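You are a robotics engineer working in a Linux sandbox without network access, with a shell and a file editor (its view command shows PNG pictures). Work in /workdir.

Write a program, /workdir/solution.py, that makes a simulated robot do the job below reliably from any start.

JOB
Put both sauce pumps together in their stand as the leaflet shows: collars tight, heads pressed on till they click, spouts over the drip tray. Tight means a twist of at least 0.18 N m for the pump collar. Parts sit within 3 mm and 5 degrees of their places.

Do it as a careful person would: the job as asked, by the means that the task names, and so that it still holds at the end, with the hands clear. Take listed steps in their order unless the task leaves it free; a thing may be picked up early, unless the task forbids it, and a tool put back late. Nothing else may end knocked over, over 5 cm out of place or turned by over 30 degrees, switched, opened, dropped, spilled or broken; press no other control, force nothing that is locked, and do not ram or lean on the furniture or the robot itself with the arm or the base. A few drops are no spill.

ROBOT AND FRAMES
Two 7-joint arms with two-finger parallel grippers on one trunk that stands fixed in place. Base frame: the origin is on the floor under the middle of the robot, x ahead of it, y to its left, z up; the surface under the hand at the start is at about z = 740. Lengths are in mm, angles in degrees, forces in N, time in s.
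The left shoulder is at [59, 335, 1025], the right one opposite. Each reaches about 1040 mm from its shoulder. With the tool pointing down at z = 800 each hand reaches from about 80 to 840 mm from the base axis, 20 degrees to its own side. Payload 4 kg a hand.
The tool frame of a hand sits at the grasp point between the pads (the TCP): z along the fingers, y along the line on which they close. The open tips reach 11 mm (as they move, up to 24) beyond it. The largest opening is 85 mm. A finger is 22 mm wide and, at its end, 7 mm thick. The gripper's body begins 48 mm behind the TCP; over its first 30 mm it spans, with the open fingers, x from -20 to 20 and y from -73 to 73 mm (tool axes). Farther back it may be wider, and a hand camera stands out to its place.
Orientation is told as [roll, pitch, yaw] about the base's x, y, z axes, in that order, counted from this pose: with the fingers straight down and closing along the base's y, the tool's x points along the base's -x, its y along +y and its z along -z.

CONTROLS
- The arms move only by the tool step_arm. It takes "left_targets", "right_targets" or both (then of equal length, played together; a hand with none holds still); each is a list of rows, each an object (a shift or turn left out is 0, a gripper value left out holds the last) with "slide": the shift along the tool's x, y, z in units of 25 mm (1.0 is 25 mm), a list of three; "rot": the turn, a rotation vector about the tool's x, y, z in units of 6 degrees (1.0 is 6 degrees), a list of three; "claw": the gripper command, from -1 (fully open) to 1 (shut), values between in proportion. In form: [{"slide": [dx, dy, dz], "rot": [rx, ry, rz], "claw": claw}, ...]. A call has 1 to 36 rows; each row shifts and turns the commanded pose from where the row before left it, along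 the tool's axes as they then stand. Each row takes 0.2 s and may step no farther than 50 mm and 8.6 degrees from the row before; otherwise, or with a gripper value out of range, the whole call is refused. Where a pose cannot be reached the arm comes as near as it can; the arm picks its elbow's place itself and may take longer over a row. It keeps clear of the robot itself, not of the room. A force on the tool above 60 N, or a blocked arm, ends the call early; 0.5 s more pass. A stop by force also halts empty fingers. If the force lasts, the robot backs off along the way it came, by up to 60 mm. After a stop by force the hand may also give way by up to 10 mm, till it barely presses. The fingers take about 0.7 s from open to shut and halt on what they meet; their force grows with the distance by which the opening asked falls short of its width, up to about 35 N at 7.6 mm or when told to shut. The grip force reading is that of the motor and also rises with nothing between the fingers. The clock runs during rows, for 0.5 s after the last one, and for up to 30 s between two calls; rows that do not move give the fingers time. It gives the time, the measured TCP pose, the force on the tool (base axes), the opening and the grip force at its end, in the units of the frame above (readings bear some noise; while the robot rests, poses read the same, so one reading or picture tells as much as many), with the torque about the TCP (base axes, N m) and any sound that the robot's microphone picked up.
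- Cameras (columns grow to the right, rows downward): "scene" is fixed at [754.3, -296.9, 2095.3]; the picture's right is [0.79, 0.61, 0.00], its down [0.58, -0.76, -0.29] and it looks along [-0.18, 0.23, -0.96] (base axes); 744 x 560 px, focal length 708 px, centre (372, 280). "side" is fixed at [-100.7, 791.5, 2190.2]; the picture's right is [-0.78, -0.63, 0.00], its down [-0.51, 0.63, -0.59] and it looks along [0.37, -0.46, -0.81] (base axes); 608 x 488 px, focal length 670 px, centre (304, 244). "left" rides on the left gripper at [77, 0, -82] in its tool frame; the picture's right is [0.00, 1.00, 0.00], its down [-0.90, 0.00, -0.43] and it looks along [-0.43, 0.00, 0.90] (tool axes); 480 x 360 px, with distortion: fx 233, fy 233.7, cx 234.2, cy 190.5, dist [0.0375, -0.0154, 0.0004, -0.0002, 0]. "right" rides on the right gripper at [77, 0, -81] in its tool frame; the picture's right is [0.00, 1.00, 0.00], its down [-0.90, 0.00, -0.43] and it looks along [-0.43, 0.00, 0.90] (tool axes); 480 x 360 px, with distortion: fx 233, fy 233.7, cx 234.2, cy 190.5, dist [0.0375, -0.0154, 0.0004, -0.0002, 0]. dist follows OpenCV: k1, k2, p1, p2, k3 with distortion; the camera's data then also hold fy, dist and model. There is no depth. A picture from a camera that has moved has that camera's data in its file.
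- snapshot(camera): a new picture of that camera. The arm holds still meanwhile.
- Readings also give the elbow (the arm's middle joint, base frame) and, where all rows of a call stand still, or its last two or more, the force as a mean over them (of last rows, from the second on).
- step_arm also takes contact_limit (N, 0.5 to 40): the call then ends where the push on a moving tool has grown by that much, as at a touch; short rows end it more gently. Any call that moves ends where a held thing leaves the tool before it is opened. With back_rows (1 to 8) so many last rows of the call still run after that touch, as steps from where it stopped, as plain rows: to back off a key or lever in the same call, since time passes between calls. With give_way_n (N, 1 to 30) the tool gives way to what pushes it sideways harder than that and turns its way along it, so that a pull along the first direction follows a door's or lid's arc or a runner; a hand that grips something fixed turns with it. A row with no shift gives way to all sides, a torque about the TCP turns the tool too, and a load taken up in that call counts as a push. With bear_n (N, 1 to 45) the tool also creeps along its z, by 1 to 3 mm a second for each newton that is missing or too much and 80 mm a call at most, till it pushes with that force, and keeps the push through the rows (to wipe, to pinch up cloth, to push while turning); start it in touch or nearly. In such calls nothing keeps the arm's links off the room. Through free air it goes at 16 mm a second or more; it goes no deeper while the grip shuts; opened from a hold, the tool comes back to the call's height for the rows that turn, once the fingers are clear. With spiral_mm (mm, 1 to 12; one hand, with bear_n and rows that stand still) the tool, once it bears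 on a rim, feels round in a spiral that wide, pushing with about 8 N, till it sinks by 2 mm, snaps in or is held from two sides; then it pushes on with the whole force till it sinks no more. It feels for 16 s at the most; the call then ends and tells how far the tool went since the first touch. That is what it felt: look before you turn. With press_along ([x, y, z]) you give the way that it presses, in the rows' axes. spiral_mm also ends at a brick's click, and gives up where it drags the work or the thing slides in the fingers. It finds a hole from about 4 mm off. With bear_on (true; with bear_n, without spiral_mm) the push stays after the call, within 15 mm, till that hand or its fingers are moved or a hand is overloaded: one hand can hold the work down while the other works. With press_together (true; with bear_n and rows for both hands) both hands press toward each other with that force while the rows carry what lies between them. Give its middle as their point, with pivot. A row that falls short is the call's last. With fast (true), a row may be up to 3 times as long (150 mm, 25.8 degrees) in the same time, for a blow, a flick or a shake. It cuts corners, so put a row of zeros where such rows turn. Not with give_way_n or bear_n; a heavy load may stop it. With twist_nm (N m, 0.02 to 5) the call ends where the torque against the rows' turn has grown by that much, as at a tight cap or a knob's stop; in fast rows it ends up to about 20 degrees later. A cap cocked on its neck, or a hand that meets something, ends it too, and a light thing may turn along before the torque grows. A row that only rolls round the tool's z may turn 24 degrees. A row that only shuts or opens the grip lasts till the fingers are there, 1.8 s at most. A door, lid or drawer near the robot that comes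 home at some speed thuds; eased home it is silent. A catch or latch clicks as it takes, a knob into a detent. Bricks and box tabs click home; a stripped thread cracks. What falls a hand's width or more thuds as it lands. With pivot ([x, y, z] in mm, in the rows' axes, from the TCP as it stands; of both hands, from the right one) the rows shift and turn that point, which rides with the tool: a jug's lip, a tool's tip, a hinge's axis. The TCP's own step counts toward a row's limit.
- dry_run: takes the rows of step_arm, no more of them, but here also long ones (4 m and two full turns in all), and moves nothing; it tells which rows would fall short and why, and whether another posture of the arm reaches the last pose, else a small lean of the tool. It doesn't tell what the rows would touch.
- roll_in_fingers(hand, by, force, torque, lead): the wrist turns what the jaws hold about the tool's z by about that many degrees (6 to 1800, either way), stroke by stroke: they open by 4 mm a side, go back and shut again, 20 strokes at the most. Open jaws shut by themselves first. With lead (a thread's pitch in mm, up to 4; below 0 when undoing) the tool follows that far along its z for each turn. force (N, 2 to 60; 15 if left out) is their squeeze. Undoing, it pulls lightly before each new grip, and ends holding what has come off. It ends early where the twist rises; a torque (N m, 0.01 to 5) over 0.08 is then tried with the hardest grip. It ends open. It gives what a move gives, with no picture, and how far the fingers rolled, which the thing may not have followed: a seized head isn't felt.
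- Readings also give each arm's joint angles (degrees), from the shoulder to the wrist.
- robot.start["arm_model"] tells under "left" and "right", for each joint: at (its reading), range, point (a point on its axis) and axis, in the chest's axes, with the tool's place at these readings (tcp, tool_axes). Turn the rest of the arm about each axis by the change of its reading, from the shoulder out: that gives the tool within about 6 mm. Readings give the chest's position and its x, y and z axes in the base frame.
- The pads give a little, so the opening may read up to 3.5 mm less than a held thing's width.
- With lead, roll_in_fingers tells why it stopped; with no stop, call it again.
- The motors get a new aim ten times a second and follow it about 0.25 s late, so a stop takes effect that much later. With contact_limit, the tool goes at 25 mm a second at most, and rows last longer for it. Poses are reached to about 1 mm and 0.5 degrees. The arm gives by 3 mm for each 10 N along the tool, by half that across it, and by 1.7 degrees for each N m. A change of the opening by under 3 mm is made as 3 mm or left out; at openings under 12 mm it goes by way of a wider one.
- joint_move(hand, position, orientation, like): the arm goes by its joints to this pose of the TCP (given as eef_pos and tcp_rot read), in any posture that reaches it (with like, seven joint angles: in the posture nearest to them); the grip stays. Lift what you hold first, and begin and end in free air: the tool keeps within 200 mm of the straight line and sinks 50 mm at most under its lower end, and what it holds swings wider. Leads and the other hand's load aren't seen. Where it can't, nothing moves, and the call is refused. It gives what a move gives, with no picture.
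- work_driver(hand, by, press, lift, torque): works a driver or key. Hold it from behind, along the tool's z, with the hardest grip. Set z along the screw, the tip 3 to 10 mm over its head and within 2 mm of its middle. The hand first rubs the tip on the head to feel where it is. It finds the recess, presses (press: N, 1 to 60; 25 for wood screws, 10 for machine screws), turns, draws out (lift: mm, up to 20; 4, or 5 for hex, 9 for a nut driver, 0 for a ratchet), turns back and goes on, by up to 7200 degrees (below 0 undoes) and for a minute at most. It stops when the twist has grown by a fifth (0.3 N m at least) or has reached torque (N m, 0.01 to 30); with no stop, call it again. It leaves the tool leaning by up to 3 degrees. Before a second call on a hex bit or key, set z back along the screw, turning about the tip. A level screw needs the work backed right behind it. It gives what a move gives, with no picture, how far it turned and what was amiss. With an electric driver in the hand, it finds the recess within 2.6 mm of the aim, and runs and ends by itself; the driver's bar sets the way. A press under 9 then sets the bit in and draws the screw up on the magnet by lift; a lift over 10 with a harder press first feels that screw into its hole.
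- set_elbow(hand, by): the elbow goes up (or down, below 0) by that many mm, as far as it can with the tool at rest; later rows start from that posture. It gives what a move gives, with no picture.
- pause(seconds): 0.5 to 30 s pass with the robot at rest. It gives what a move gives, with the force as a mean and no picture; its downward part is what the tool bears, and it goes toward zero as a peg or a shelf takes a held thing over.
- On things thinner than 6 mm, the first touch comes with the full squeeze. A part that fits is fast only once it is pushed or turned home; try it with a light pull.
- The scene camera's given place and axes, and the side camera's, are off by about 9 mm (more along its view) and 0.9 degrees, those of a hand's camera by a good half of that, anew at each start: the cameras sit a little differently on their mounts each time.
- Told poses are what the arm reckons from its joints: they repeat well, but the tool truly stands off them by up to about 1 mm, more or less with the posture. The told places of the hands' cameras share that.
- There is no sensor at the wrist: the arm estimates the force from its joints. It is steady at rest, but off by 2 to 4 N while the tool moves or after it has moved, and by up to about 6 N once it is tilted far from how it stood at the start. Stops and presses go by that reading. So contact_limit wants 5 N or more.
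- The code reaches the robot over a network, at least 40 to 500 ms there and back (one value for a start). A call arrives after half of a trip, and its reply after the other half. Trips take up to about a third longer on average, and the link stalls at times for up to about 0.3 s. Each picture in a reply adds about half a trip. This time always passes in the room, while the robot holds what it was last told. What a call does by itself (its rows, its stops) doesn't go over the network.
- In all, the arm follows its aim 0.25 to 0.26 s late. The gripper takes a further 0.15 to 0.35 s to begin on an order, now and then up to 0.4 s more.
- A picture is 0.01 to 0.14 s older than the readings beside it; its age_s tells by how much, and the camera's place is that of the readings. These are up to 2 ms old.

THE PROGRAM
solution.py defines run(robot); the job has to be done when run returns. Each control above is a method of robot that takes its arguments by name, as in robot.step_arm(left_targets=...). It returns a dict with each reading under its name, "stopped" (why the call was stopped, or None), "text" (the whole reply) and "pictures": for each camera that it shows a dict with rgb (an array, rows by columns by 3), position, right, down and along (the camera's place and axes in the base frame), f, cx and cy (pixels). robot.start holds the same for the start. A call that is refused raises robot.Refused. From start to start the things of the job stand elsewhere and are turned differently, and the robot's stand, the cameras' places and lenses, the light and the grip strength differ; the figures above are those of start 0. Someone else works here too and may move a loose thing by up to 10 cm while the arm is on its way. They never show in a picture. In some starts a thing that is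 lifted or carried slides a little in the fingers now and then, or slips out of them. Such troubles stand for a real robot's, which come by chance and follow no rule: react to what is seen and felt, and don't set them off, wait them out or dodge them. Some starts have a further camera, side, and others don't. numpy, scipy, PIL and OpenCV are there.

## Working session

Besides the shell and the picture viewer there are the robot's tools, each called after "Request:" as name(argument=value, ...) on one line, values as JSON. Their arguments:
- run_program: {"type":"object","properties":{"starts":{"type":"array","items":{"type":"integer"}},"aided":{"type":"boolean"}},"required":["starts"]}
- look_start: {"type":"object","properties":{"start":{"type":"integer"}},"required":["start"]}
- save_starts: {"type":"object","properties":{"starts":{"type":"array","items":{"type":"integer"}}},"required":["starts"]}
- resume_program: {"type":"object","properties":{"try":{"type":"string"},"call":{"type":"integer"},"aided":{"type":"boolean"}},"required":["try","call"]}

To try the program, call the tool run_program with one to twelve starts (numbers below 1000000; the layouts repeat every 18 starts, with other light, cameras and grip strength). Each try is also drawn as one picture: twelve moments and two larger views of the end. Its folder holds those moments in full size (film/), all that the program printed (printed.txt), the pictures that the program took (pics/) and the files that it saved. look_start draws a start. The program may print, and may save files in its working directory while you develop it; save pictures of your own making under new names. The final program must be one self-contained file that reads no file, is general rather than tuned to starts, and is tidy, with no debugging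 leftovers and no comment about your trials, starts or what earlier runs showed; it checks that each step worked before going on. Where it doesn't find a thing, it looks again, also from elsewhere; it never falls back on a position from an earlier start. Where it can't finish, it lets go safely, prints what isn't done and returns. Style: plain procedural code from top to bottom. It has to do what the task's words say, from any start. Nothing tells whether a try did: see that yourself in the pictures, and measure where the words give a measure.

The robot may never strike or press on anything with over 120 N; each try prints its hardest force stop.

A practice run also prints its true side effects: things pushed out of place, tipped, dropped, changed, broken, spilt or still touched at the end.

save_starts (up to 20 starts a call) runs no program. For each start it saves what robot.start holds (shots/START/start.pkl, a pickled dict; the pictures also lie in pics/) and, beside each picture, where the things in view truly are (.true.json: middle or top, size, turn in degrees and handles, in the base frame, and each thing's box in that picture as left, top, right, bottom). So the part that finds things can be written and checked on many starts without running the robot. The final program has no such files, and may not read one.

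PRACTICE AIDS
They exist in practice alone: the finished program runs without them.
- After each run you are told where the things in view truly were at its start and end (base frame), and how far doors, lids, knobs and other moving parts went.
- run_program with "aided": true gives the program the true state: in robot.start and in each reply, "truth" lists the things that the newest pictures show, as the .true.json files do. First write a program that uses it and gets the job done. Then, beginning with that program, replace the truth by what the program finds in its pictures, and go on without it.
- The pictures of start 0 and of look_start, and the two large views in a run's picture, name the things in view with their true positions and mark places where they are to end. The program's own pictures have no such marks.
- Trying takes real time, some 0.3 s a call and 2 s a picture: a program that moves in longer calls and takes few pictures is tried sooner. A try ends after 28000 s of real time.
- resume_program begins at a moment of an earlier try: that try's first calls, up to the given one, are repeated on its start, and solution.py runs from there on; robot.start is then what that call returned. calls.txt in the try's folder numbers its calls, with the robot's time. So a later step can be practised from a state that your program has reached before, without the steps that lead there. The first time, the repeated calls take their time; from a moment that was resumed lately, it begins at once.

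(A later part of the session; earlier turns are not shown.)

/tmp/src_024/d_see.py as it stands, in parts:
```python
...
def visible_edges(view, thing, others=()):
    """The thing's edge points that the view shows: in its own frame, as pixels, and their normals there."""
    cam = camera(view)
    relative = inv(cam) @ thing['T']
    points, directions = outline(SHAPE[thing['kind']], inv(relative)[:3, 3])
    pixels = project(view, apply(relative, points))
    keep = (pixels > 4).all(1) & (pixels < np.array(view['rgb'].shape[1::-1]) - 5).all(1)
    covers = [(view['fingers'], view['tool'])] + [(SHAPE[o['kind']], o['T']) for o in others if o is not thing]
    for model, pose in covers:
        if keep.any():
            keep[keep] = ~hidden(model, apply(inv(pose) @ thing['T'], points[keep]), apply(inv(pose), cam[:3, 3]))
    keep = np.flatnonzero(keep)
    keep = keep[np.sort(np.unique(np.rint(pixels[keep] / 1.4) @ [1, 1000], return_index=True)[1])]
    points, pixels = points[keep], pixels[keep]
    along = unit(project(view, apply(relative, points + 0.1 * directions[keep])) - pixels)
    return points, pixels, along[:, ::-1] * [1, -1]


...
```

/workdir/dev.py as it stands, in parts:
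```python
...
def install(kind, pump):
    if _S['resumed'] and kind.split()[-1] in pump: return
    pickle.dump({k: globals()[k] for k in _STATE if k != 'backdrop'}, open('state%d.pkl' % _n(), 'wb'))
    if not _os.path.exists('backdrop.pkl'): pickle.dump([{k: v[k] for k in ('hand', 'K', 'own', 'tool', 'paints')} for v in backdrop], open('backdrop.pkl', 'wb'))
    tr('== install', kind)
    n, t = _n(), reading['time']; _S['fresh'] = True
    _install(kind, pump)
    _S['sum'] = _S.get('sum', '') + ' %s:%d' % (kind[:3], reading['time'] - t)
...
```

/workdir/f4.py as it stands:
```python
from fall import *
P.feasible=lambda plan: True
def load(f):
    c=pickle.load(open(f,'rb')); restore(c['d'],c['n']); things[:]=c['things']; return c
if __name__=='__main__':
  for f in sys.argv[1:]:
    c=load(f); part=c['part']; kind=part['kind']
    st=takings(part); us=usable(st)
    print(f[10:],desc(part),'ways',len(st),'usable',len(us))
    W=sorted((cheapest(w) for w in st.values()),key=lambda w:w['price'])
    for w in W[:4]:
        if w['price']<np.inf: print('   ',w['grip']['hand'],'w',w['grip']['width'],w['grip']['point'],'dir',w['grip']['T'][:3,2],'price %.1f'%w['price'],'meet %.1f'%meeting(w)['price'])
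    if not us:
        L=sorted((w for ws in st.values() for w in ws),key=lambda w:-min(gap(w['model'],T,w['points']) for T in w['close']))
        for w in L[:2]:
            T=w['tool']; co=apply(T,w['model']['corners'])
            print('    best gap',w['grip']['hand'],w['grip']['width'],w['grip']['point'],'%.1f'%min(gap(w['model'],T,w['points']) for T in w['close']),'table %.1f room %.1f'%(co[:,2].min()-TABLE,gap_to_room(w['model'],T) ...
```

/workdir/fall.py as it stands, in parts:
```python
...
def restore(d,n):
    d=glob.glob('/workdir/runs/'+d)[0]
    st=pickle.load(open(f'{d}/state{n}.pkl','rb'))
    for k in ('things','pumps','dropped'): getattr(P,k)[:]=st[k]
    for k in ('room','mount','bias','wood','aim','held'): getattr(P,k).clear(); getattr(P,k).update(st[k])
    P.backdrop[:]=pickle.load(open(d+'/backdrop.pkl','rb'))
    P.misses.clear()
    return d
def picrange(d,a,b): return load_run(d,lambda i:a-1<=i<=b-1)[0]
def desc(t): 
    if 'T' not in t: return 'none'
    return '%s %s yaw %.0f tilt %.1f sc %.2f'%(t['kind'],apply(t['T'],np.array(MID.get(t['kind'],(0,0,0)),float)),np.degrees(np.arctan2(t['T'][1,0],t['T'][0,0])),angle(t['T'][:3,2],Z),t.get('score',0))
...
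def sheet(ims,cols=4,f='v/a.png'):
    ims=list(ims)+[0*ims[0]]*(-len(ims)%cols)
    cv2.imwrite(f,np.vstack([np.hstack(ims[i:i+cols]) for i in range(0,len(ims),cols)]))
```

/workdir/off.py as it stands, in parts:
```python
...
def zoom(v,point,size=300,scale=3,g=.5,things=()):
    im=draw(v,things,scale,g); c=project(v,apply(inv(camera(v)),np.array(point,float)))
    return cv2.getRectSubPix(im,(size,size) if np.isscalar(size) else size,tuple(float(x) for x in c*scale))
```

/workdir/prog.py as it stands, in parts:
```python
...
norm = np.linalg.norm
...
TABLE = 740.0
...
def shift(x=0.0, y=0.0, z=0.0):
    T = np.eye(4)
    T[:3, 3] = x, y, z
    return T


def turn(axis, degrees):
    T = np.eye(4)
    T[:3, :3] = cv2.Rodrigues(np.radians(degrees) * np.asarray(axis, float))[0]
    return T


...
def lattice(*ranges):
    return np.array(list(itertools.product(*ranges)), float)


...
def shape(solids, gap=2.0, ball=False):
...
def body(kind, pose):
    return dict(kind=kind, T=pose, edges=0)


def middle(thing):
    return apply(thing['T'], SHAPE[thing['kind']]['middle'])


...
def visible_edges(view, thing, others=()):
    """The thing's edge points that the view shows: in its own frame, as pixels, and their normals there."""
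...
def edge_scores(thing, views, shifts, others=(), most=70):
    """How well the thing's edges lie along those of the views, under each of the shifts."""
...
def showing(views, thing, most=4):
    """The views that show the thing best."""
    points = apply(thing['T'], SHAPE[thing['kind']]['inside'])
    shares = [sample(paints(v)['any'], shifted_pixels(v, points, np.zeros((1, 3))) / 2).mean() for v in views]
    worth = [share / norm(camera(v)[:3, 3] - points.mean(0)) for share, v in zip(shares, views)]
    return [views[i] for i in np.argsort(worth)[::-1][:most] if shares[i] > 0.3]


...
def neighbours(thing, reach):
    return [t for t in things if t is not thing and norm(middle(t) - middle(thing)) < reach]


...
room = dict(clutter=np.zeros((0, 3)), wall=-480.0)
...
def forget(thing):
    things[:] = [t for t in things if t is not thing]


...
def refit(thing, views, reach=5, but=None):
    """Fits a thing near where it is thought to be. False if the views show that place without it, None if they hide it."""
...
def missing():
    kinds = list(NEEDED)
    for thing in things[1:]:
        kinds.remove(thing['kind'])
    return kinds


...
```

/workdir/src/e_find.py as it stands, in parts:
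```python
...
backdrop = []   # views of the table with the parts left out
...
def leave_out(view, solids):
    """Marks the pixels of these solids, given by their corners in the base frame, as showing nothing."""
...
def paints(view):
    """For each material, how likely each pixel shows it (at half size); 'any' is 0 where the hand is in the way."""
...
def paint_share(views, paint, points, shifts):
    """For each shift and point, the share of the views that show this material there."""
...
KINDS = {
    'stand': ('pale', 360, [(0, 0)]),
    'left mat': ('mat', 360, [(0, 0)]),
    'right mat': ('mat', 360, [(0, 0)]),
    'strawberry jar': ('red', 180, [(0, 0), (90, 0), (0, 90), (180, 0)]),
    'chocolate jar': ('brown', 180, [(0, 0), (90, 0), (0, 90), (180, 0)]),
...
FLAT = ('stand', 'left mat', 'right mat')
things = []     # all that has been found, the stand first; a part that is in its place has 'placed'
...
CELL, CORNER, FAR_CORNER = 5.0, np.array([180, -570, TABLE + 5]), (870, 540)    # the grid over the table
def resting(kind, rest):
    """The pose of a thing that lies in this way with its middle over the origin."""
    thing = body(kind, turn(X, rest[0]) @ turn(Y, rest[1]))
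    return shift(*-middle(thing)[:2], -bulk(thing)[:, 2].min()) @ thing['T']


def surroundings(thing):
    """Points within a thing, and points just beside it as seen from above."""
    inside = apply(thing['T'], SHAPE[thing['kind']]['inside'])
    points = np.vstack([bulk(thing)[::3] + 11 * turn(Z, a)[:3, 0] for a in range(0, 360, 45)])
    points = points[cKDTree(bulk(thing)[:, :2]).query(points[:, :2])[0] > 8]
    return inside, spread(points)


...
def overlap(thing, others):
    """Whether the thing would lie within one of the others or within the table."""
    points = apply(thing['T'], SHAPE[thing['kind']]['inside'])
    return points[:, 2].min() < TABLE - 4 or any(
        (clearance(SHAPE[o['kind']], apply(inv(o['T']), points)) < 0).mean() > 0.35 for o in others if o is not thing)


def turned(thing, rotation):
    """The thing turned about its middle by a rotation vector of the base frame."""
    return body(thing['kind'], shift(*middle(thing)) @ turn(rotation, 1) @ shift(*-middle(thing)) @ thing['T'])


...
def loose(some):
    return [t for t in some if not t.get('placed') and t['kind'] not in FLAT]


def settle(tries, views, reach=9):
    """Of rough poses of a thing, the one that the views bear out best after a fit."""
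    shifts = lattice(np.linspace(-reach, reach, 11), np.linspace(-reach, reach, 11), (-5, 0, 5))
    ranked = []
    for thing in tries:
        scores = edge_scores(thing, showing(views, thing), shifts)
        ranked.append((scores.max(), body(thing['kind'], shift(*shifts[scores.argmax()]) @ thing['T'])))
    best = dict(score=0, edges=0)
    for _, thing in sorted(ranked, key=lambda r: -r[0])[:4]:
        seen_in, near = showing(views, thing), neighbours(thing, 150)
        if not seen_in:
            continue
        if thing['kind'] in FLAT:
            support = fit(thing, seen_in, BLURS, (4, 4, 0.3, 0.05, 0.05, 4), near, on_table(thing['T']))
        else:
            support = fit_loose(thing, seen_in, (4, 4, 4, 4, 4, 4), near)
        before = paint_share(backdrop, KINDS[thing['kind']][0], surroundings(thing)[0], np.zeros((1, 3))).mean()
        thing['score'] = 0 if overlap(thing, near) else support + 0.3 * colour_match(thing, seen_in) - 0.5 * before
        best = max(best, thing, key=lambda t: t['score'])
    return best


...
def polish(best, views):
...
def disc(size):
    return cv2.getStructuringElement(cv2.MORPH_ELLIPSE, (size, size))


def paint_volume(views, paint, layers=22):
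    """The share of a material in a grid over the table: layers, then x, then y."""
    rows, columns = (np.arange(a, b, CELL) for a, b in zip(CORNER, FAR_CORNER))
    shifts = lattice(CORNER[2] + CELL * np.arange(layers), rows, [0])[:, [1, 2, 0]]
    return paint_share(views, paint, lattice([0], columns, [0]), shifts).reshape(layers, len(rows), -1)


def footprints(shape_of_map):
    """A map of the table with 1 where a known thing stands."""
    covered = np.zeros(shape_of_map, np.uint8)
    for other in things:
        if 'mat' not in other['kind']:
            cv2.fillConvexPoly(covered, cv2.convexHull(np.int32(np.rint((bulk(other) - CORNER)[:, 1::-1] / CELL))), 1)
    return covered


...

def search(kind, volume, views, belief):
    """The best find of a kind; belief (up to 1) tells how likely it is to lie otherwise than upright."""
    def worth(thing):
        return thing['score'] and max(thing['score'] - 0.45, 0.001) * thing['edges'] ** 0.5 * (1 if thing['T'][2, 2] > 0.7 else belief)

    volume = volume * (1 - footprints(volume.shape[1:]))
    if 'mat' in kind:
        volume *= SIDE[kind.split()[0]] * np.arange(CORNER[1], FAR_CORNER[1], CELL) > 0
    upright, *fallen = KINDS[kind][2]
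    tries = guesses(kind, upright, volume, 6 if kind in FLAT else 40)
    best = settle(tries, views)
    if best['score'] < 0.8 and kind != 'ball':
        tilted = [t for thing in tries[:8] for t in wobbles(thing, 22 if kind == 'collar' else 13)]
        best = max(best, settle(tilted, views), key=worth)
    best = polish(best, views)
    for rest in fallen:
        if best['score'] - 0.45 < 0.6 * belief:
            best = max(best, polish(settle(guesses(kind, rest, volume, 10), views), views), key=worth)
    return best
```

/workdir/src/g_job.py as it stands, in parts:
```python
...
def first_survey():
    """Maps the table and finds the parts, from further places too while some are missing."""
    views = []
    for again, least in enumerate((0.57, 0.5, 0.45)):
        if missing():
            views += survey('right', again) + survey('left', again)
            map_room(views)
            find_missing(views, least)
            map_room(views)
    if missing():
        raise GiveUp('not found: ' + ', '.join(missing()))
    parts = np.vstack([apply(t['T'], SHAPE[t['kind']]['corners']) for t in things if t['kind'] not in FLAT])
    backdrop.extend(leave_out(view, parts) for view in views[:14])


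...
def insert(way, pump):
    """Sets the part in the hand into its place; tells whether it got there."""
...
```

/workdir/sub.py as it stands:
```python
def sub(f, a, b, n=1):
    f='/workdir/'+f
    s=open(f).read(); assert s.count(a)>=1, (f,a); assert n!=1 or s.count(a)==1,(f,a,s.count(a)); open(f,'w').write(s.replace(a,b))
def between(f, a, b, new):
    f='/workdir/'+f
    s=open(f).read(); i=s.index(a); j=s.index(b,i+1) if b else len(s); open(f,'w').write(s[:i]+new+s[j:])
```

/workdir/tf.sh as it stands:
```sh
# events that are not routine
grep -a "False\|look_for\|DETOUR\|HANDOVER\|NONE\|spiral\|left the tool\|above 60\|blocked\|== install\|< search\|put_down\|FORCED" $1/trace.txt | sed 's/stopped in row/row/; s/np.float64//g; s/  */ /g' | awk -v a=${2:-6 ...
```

```bash
cd /workdir; python f4.py /tmp/none_1_{137,142,155,157,177,66,92}.pkl /tmp/none_2_{41,43,72,119,164}.pkl | sed 's/np.float64//g' | cut -c1-170
```

```text
1_137.pkl chocolate jar [461.35 -70.97 767.  ] yaw 59 tilt 90.0 sc 0.73 ways 41 usable 0
    best gap left 74 [15.  0. 66.] -8.0 table 27.6 room 25.0 [('stand', (-8.0)), ('strawberry jar', (-6.6))]
    best gap right 74 [15.  0. 66.] -8.0 table 27.6 room 25.0 [('stand', (-8.0)), ('strawberry jar', (-6.6))]
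1_142.pkl ball [435.77  34.92 755.3 ] yaw 161 tilt 0.0 sc 1.11 ways 12 usable 0
    best gap left 14 [6. 0. 0.] 0.2 table 10.2 room 25.0 [('stand', (0.4))]
    best gap right 14 [6. 0. 0.] 0.2 table 10.2 room 25.0 [('stand', (0.4))]
1_155.pkl chocolate jar [ 497.56 -435.93  777.  ] yaw 62 tilt 90.0 sc 0.86 ways 12 usable 0
    best gap right 54 [  0. -25.  12.] 1.7 table 47.6 room 1.7 []
    best gap right 54 [ 0. 25. 12.] 1.7 table 47.6 room 1.7 []
1_157.pkl ball [ 484.84 -259.49  757.  ] yaw -57 tilt 0.0 sc 0.81 ways 6 usable 0
    best gap right 14 [6. 0. 0.] -2.9 table 8.3 room 25.0 [('right mat', (-2.1)), ('plunger', (0.5))]
    best gap right 14 [-6.  0.  0.] -2.9 table 8.3 room 25.0 [('right mat', (-2.1)), ('plunger', (0.5))]
1_177.pkl lid [554.47 -88.67 752.  ] yaw 159 tilt 180.0 sc 1.02 ways 58 usable 0
    best gap left 58 [ 0. 24.  7.] -2.9 table 11.0 room 25.0 [('stand', (2.7)), ('chocolate jar', (-2.9)), ('barrel', (0.4))]
    best gap right 58 [ 0. 24.  7.] -2.9 table 11.0 room 25.0 [('stand', (2.7)), ('chocolate jar', (-2.9)), ('barrel', (0.4))]
1_66.pkl ball [560.47 -99.61 747.  ] yaw 156 tilt 0.0 sc 1.08 ways 12 usable 0
    best gap left 14 [6. 0. 0.] -0.3 table -0.3 room 25.0 []
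    best gap right 14 [6. 0. 0.] -0.3 table -0.3 room 25.0 []
1_92.pkl head [ 435.   -271.7   764.35] yaw 77 tilt 76.0 sc 0.95 ways 41 usable 0
    best gap right 33.5 [ 0.  0. 24.] -4.6 table -4.6 room 25.0 [('right mat', (-3.2)), ('tray', (-4.4))]
    best gap right 33.5 [ 0.  0. 24.] -4.9 table -2.0 room 25.0 [('right mat', (-3.2)), ('tray', (-4.4))]
2_41.pkl head [531.63  85.71 754.35] yaw -22 tilt 76.0 sc 0.84 ways 87 usable 4
    right w 7.6 [  0. -35.  16.] dir [-0.77 -0.   -0.64] price 7.2 meet inf
    left w 7.6 [  0. -35.  16.] dir [-0.77  0.   -0.64] price 13.4 meet inf
    left w 7.6 [  0. -35.  16.] dir [-0.77 -0.   -0.64] price 14.3 meet inf
    left w 26.3 [ 0.   0.  13.1] dir [-0.87 -0.5   0.  ] price 14.7 meet inf
2_43.pkl head [ 466.92 -328.73  764.35] yaw -83 tilt 76.0 sc 0.83 ways 49 usable 3
    right w 26.3 [ 0.   0.  13.1] dir [-1.  0. -0.] price 10.9 meet inf
    right w 26.3 [ 0.   0.  13.1] dir [-0.97  0.26 -0.  ] price 11.5 meet inf
    right w 26.3 [ 0.   0.  13.1] dir [-0.87  0.5  -0.  ] price 13.9 meet inf
2_72.pkl ball [ 391.92 -280.3   757.  ] yaw 130 tilt 0.0 sc 0.98 ways 6 usable 0
    best gap right 14 [-6.  0.  0.] -0.1 table 12.5 room 25.0 [('right mat', (2.6)), ('head', (-0.1))]
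    best gap right 14 [-6.  0.  0.] -0.1 table 14.0 room 25.0 [('head', (-0.1))]
2_119.pkl strawberry jar [543.89 258.95 787.  ] yaw 177 tilt 90.0 sc 0.93 ways 32 usable 0
    best gap left 54 [  0. -25.  66.] -0.7 table 57.6 room 25.0 [('barrel', (-0.7))]
    best gap left 54 [ 0. 25. 66.] -0.7 table 57.6 room 25.0 [('barrel', (-0.7))]
2_164.pkl head [408.42 153.6  755.89] yaw 162 tilt 76.0 sc 0.95 ways 43 usable 7
    right w 26.3 [ 0.   0.  13.1] dir [-1.  0. -0.] price 5.9 meet inf
    right w 26.3 [ 0.   0.  13.1] dir [-0.97  0.26 -0.  ] price 7.1 meet inf
    right w 26.3 [ 0.   0.  13.1] dir [-0.97 -0.26  0.  ] price 8.4 meet inf
    left w 26.3 [ 0.   0.  13.1] dir [-0.87  0.5  -0.  ] price 8.9 meet inf
```

```bash
cd /workdir; grep -a "search\|install\|look_for" runs/022_start122/trace.txt | tail -12 | cut -c1-120 | head -6; cat > f5.py <<'EOF'
from fall import *
ims=[]
for d,n,a,b,pt in [('024_start202',295,93,106,(355,47,789)),('024_start206',113,40,53,(526,56,764))]:
    d=restore(d,n); V=picrange(d,a,b)
    t=body('ball',shift(*pt))
    for v in showing(V,t,4): ims.append(zoom(v,pt,(420,360),2.5,g=.7))
sheet(ims)
EOF
grep -a "search" runs/024_start206/trace.txt | sed -n 16,19p | cut -c1-100; rm -f v/a.png; python f5.py
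```

```text
 393 p102  890.8 == install head
 423 p109  943.4 > look_for missing ['head']
 439 p116  973.5   < search head [ 682.3 -125.1  768.9] yaw 117 tilt 20.2 sc 1.00 | err [  11.3 -144.1    9.9] tyaw -90.
 439 p116  973.5 < look_for missing [] 
 444 p117  985.7 > look_for missing ['head']
 460 p124 1015.5   < search head [699.5  65.6 758.9] yaw -76 tilt 1.8 sc 0.17 | err [28.5 46.6 -0.1] tyaw -90.0 ttilt 86
  56 p23   121.1 < search ball [ 400.9 -291.2  757. ] yaw 0 tilt 0.0 sc 1.20 | err [-0.1 -0.2  0. ] 
  56 p23   121.1 < search ball [451.  338.2 747. ] yaw 0 tilt 0.0 sc 1.14 | err [-0.   0.2  0. ] tya
 142 p47   277.9   < search lid [526.7  59.1 764.8] yaw 47 tilt 15.6 sc 0.42 | err [0.7 2.1 0.8] tya
 158 p54   310.7   < search lid [527.2  55.1 752. ] yaw 125 tilt 180.0 sc 0.39 | err [  1.2  -1.9 -1
```

View /workdir/v/a.png

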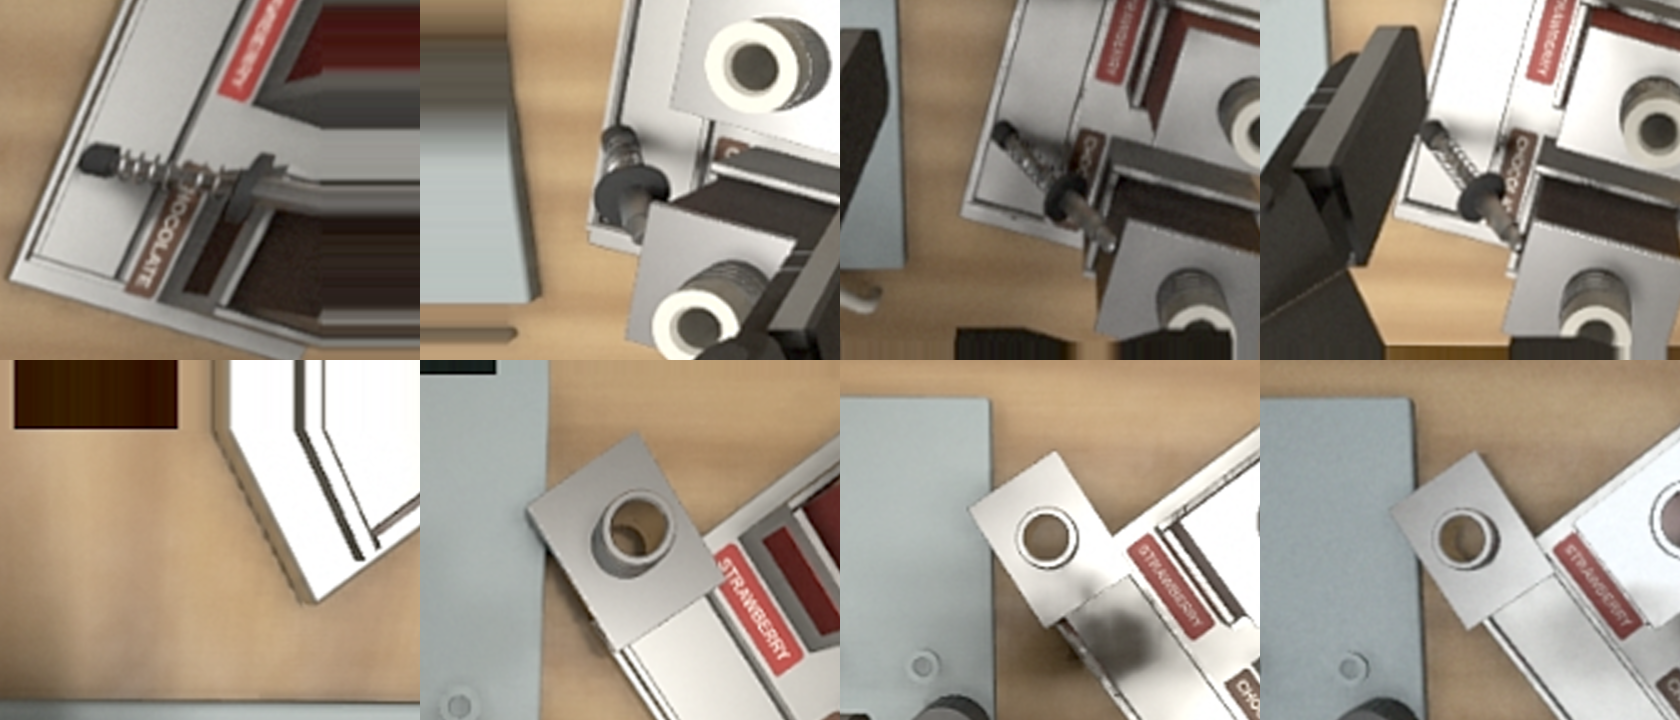

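```bash
cd /workdir; cat > f6.py <<'EOF'
from fall import *
def novel(view):
    mask=np.ones(view['rgb'].shape[:2],np.uint8)
    for t in things:
        for u,v in visible_edges(view,t,neighbours(t,200))[1]: cv2.circle(mask,(int(round(u)),int(round(v))),3,0,-1)
    return norm(view['lines'],axis=2)*mask
ims=[]
for d,n,a,b,pt,kind in [('024_start202',295,93,106,(355,47,789),'plunger'),('022_start122',393,110,130,(671,19,759),'head')]:
    d=restore(d,n); V=picrange(d,a,b); B=picrange(d,10,23)
    t=body('ball',shift(*pt))
    for v in showing(V,t,4)[1:3]:
        b=min(B,key=lambda b:norm(b['tool']-v['tool'])); print(norm(b['tool']-v['tool']))
        ims.append(zoom(v,pt,(420,360),1.8,g=.7))
        ims.append(zoom(dict(v,rgb=np.dstack([np.uint8(255*novel(v).clip(0,1))]*3)),pt,(420,360),1.8,g=1))
        L=lambda x:np.log(cv2.GaussianBlur(x['rgb'].astype(np.float32),(0,0),1)+10)
        ims.append(zoom(dict(v,rgb=np.uint8((abs(L(v)-L(b))*500).clip(0,255))),pt,(420,360),1.8,g=1))
sheet(ims,3)
EOF
rm -f v/a.png; python f6.py
```

```text
0.17329970788066484
0.14220799370059128
12.607934290509192
1.174764313808887
```

View /workdir/v/a.png

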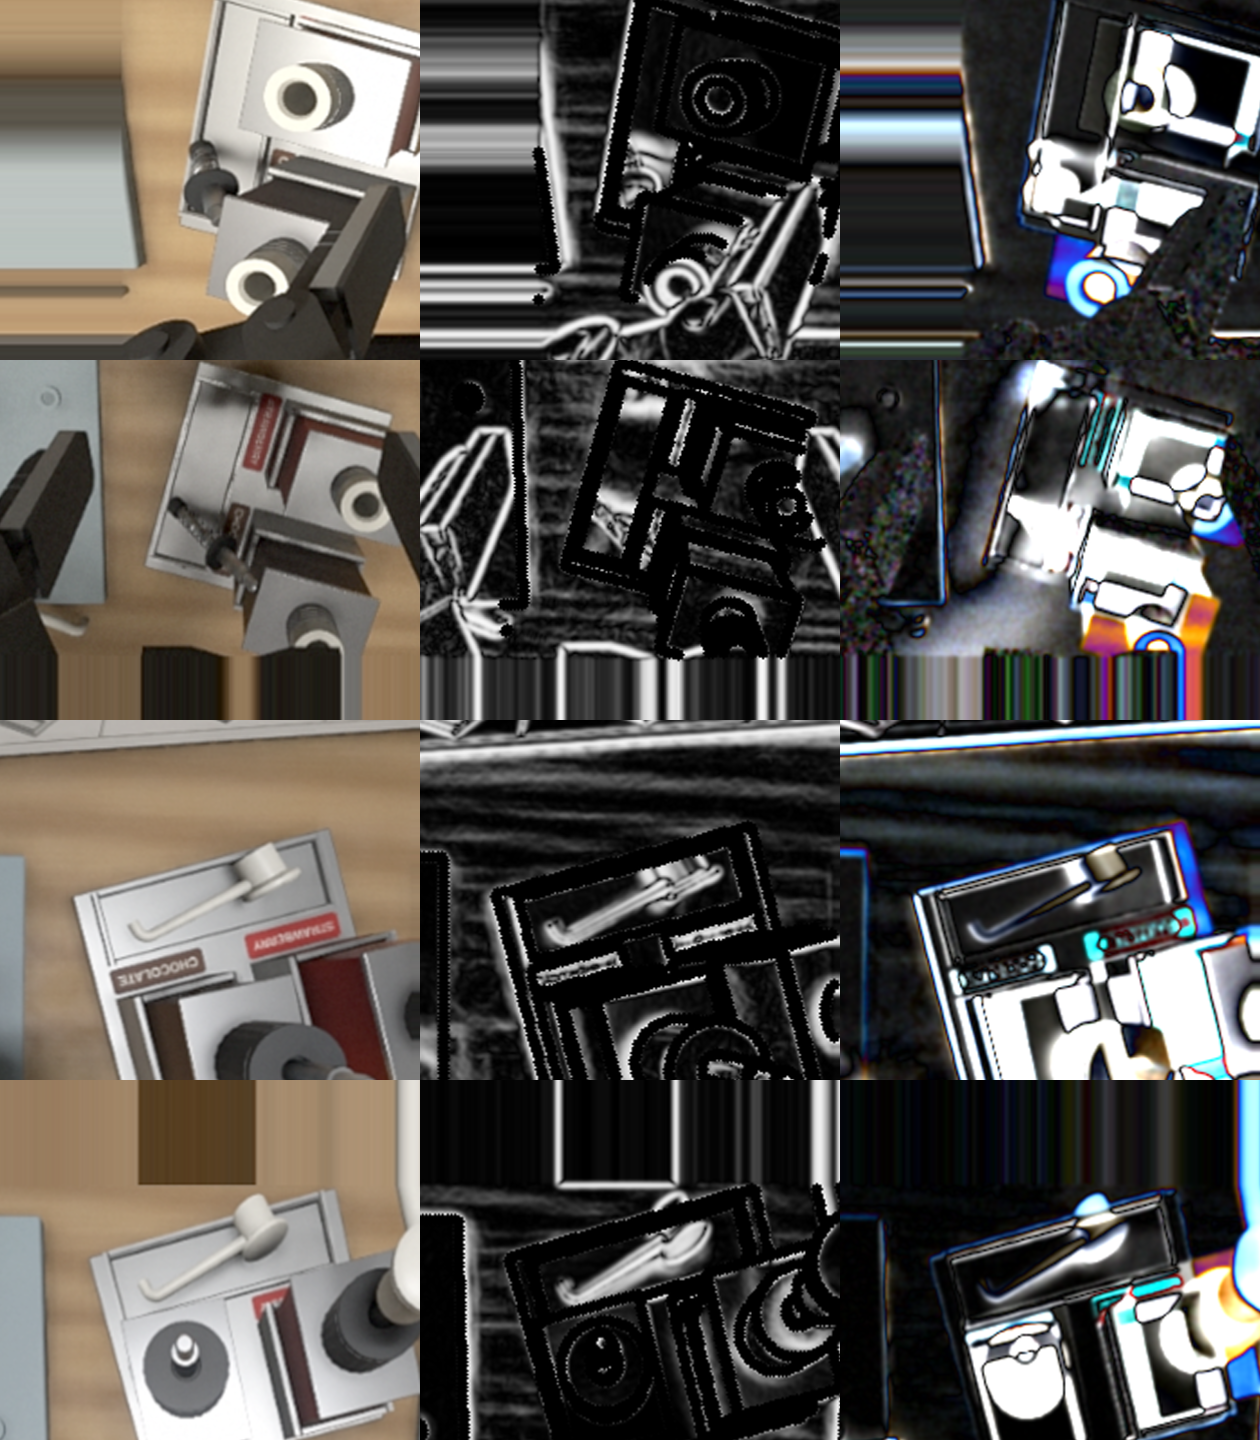

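```bash
cd /workdir; cat >> src/e_find.py <<'EOF'


def edge_density(view):
    density = cv2.GaussianBlur(cv2.pyrDown(norm(view['lines'], axis=2)), (0, 0), 2)
    return dict(view, paints=dict(paints(view), edges=density * paints(view)['any']))


def unexplained(view):
    """The view without the edges of the known things."""
    keep = np.ones_like(view['lines'][..., :1])
    for thing in things:
        for pixel in visible_edges(view, thing, neighbours(thing, 200))[1]:
            cv2.circle(keep, np.rint(pixel).astype(int), 2, 0, -1)
    return dict(view, lines=view['lines'] * keep, tensor=view['tensor'] * keep)


def suspects(views, count):
    """The places with the most edges that are new and belong to no known thing."""
    now, before = (paint_volume([edge_density(v) for v in some], 'edges', 10) for some in (map(unexplained, views), backdrop))
    new = cv2.GaussianBlur((now - before).clip(0).max(0), (0, 0), 3) * room['open']
    peaks = np.argwhere((new >= cv2.dilate(new, disc(21))) & (new > 0))
    return [CORNER + CELL * np.r_[peak, 0] for peak in sorted(peaks, key=lambda peak: -new[tuple(peak)])[:count]]


def attitudes(kind):
    """Poses over the origin in which a part may lie or lean."""
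    period, rests = KINDS[kind][1:]
    leans = [np.add(rest, lean) for rest in rests for lean in ((0, 0), (20, 0), (-20, 0), (0, 20), (0, -20))]
    for rest in leans if period else lattice(range(0, 181 * (kind != 'ball') + 1, 15), [0]):
        straight = rest[0] % 180 == rest[1] == 0
        for yaw in range(0, (period or 1) if straight else 360, 12):
            yield turn(Z, yaw) @ resting(kind, rest)


def comb(kind, place, views, reach):
    """The best find of a kind round a place, by its edges alone."""
    views = [unexplained(v) for v in views]
    blurred = [dict(v, lines=cv2.GaussianBlur(v['lines'], (0, 0), 2)) for v in showing(views, body(kind, shift(*place)), 3)]
    shifts = lattice(np.arange(-reach, reach + 1, 4), np.arange(-reach, reach + 1, 4), (1, 9))
    ranked = []
    for pose in attitudes(kind):
        thing = body(kind, shift(*place[:2], TABLE) @ pose)
        scores = edge_scores(thing, blurred, shifts, most=50)
        ranked.append((scores.max(), body(kind, shift(*shifts[scores.argmax()]) @ thing['T'])))
    tries = [thing for _, thing in sorted(ranked, key=lambda r: -r[0])[:60] if not overlap(thing, neighbours(thing, 150))]
    return polish(max((settle(tries[i:i + 8], views, 6) for i in (0, 8, 16)), key=worth), views)
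EOF
python - <<'EOF'
from sub import *
f='src/e_find.py'
sub(f,'''    def worth(thing):
        return thing['score'] and max(thing['score'] - 0.45, 0.001) * thing['edges'] ** 0.5 * (1 if thing['T'][2, 2] > 0.7 else belief)

''','')
sub(f,'''def search(kind,''','''def worth(thing, belief=1):
    """How much speaks for a find; belief (up to 1) tells how likely it is to lie otherwise than upright."""
    return thing['score'] and max(thing['score'] - 0.4, 0.001) * thing['edges'] ** 0.5 * (1 if thing['T'][2, 2] > 0.7 else belief)


def search(kind,''')
sub(f,'''    """The best find of a kind; belief (up to 1) tells how likely it is to lie otherwise than upright."""
''','''    """The best find of a kind in a volume of its material."""
''')
sub(f,"settle(tilted, views), key=worth)","settle(tilted, views), key=lambda t: worth(t, belief))")
sub(f,"views), views), key=worth)\n    return best","views), views), key=lambda t: worth(t, belief))\n    return best")
sub(f,'''        before = paint_share(backdrop, KINDS[thing['kind']][0], surroundings(thing)[0], np.zeros((1, 3))).mean()
''','''        before = paint_share(backdrop, KINDS[thing['kind']][0], surroundings(thing)[0], np.zeros((1, 3))).mean()
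        before *= np.clip(edge_scores(thing, showing(backdrop, thing), np.zeros((1, 3)), near)[0] / 0.25, 0, 1)
''')
EOF
cat > f7.py <<'EOF'
from fall import *
def setup(d,n,a,b,kind):
    d=restore(d,n); V=picrange(d,a,b); B=picrange(d,10,23)
    for b,old in zip(B,backdrop): old.update(lines=b['lines'],rgb=b['rgb'],fingers=b['fingers'],tensor=b['tensor'])
    for t in loose(things):
        if t['kind']==kind and (refit(t,V) is False): forget(t)
    return V
if __name__=='__main__':
  ims=[]
  for d,n,a,b,pt,kind in [('024_start202',295,93,106,(355,47,789),'plunger'),('022_start122',393,110,123,(671,19,759),'head'),('024_start206',113,41,54,(526,56,764),'lid'),('024_start204',76,31,37,(499,-137,777),'chocolate jar')]:
    V=setup(d,n,a,b,kind); print(d,missing())
    c=time.time(); S=suspects(V,3); print([s[:2] for s in S],pt,time.time()-c)
    for s in S:
        c=time.time(); t=comb(kind,s,V,44); print('   ',desc(t),t.get('edges'),'%.0f s'%(time.time()-c))
        if 'T' in t: ims.append(zoom(showing(V,t)[0],middle(t),(400,300),2.5,things=[t]))
  sheet(ims,3)
EOF
rm -f v/a.png; python f7.py
```

```text
024_start202 ['plunger']
[array([ 295., -230.]), array([360.,  60.]), array([ 530., -370.])] (355, 47, 789) 0.6576728820800781
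    plunger [ 248.23 -280.09  774.81] yaw -34 tilt 127.0 sc 0.17 371 3 s
    plunger [355.1   47.22 789.75] yaw -22 tilt 43.0 sc 0.43 591 4 s
    plunger [ 547.8  -365.18  761.04] yaw 180 tilt 99.1 sc 0.14 648 3 s
022_start122 ['head']
[array([435., 505.]), array([675.,  -5.]), array([860., 430.])] (671, 19, 759) 0.562772274017334
    head [478.82 545.16 753.69] yaw -107 tilt 157.8 sc 0.54 53 2 s
    head [671.31  18.29 761.05] yaw -79 tilt 87.3 sc 0.62 668 6 s
    head [854.75 430.18 759.04] yaw 155 tilt 88.9 sc 0.50 62 2 s
024_start206 ['lid']
[array([ 300., -350.]), array([540.,  50.]), array([ 605., -360.])] (526, 56, 764) 0.4902818202972412
    lid [ 333.5  -320.94  771.03] yaw 33 tilt 21.8 sc 0.27 1043 3 s
    lid [526.27  56.78 764.25] yaw 123 tilt 3.3 sc 0.85 1085 4 s
    lid [ 630.2  -343.76  756.1 ] yaw 5 tilt 163.4 sc 0.11 1380 3 s
024_start204 ['chocolate jar']
[array([ 500., -175.]), array([ 300., -255.]), array([350., 115.])] (499, -137, 777) 0.3048059940338135
    chocolate jar [ 499.88 -136.65  776.75] yaw -90 tilt 105.3 sc 0.77 617 4 s
    chocolate jar [ 291.79 -236.86  777.  ] yaw 156 tilt 90.0 sc 0.22 502 3 s
    chocolate jar [311.61  67.68 788.77] yaw -34 tilt 112.1 sc 0.10 181 2 s
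```

```bash
cd /workdir; cat > /tmp/e3.py <<'EOF'
import sys; sys.path.insert(0,'/workdir')
from sub import *
f='src/d_see.py'
sub(f,'''    covers = [(view['fingers'], view['tool'])]''','''    if 'unknown' in view:
        keep[keep] = view['unknown'][tuple(np.rint(pixels[keep]).astype(int).T[::-1])] > 0
    covers = [(view['fingers'], view['tool'])]''')
f='src/e_find.py'
between(f,"def unexplained(view):","def suspects(",'''def unexplained(view):
    """The view without the edges of the known things."""
    unknown = np.ones(view['rgb'].shape[:2], np.uint8)
    for thing in things:
        for pixel in visible_edges(view, thing, neighbours(thing, 200))[1]:
            cv2.circle(unknown, np.rint(pixel).astype(int), 2, 0, -1)
    return dict(view, lines=view['lines'] * unknown[..., None], unknown=unknown)


''')
between(f,"def comb(",None,'''def comb(kind, place, views, reach):
    """The best find of a kind round a place, by its edges alone."""
    views = [unexplained(v) for v in views]
    blurred = [dict(v, lines=cv2.GaussianBlur(v['lines'], (0, 0), 2)) for v in showing(views, body(kind, shift(*place)), 3)]
    for view in blurred:
        del view['unknown']
    shifts = lattice(np.arange(-reach, reach + 1, 4), np.arange(-reach, reach + 1, 4), (1, 9))
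    ranked = []
    for pose in attitudes(kind):
        thing = body(kind, shift(*place[:2], TABLE) @ pose)
        scores = edge_scores(thing, blurred, shifts, most=50)
        ranked.append((scores.max(), body(kind, shift(*shifts[scores.argmax()]) @ thing['T'])))
    tries = [thing for _, thing in sorted(ranked, key=lambda r: -r[0])[:60] if not overlap(thing, neighbours(thing, 150))]
    best = polish(max((settle(tries[i:i + 8], views, 6) for i in (0, 8, 16)), key=worth), views)
    flipped = [turned(best, 180 * axis) for axis in best['T'][:3, :2].T] if best['score'] else []
    return max(best, polish(settle(flipped, views), views), key=worth)
''')
sub(f,"max(thing['score'] - 0.4, 0.001)","max(thing['score'] - 0.45, 0.001)")
sub(f,'''        if 'mat' not in other['kind']:
            cv2.fill''','''        if other['kind'] not in FLAT[0 if backdrop else 1:]:
            cv2.fill''')
sub(f,'''    """A map of the table with 1 where a known thing stands."""''','''    """A map of the table with 1 where a known part stands, or the stand as long as there is no backdrop."""''')
f='src/g_job.py'
sub(f,'''    backdrop.extend(leave_out(view, parts) for view in views[:14])
''','''    for view in views[:14]:
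        view = leave_out(view, parts)
        backdrop.append(dict(view, lines=view['lines'] * cv2.resize(view['paints']['any'], view['rgb'].shape[1::-1])[..., None]))
''')
sub('dev.py',"for k in ('hand', 'K', 'own', 'tool', 'paints')}","for k in ('hand', 'K', 'own', 'tool', 'paints', 'lines', 'rgb', 'fingers')}")
sub('f7.py',"old.update(lines=b['lines'],","old.update(lines=b['lines']*cv2.resize(old['paints']['any'],(480,360))[...,None],")
EOF
python /tmp/e3.py; rm -f v/a.png; python f7.py
```

```text
024_start202 ['plunger']
[array([ 295., -230.]), array([360.,  60.]), array([300., 225.])] (355, 47, 789) 0.511380672454834
    plunger [ 248.33 -280.03  775.05] yaw -34 tilt 127.3 sc 0.17 358 2 s
    plunger [354.89  47.04 789.74] yaw -22 tilt 42.9 sc 0.55 359 5 s
    plunger [321.78 272.73 794.81] yaw 13 tilt 145.7 sc 0.06 381 3 s
022_start122 ['head']
[array([435., 505.]), array([675.,  -5.]), array([860., 430.])] (671, 19, 759) 0.5794336795806885
    head [478.82 545.16 753.69] yaw -107 tilt 157.8 sc 0.54 53 2 s
    head [671.3   18.46 760.23] yaw -84 tilt 86.3 sc 0.64 585 6 s
    head [844.45 412.63 753.54] yaw -51 tilt 85.3 sc 0.66 49 3 s
024_start206 ['lid']
[array([ 300., -350.]), array([540.,  50.]), array([ 590., -430.])] (526, 56, 764) 0.5265011787414551
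    lid [ 327.09 -336.    766.47] yaw -60 tilt 162.4 sc 0.33 864 4 s
    lid [526.05  56.74 765.12] yaw -57 tilt 3.4 sc 0.92 897 6 s
    lid [ 604.2  -454.04  751.99] yaw 120 tilt 0.0 sc 0.16 962 3 s
024_start204 ['chocolate jar']
[array([ 500., -175.]), array([ 300., -255.]), array([350., 115.])] (499, -137, 777) 0.33565473556518555
    chocolate jar [ 499.87 -136.68  776.76] yaw -90 tilt 105.4 sc 0.88 486 4 s
    chocolate jar [ 298.61 -235.99  787.  ] yaw 162 tilt 90.0 sc 0.23 327 4 s
    chocolate jar [311.75  62.72 791.6 ] yaw -35 tilt 60.8 sc 0.10 215 2 s
```

```bash
cd /workdir; cat > f8.py <<'EOF'
from f7 import *
V=setup('024_start204',76,31,37,'chocolate jar')
t=comb('chocolate jar',np.array([500,-150,745.]),V,20); print(desc(t)); print(t['T'])
print([q for v in V for q in v['truth'] if 'chocolate jar' in q['name']][:1])
f=turned(t,180*t['T'][:3,0]); f=settle([f],[unexplained(v) for v in V]); print(desc(f))
S=showing(V,t); sheet([zoom(v,middle(t),(400,360),2.5,things=[q]) for q in (t,f) for v in S],len(S))
EOF
rm -f v/a.png; python f8.py
```

```text
chocolate jar [ 499.88 -136.67  776.75] yaw -90 tilt 105.4 sc 0.88
[[  -0.     -1.      0.05  497.99]
 [  -0.27    0.05    0.96 -174.23]
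 [  -0.96   -0.01   -0.27  787.08]
 [   0.      0.      0.      1.  ]]
[{'name': 'chocolate jar', 'centre': [499.0, -137.0, 777.0], 'size': [54.0, 74.0, 78.0], 'yaw': -90.0, 'tilt': 74, 'foot_top_z': [740.0, 815.0]}]
chocolate jar [ 499.85 -136.81  777.02] yaw -90 tilt 74.0 sc 0.81
```

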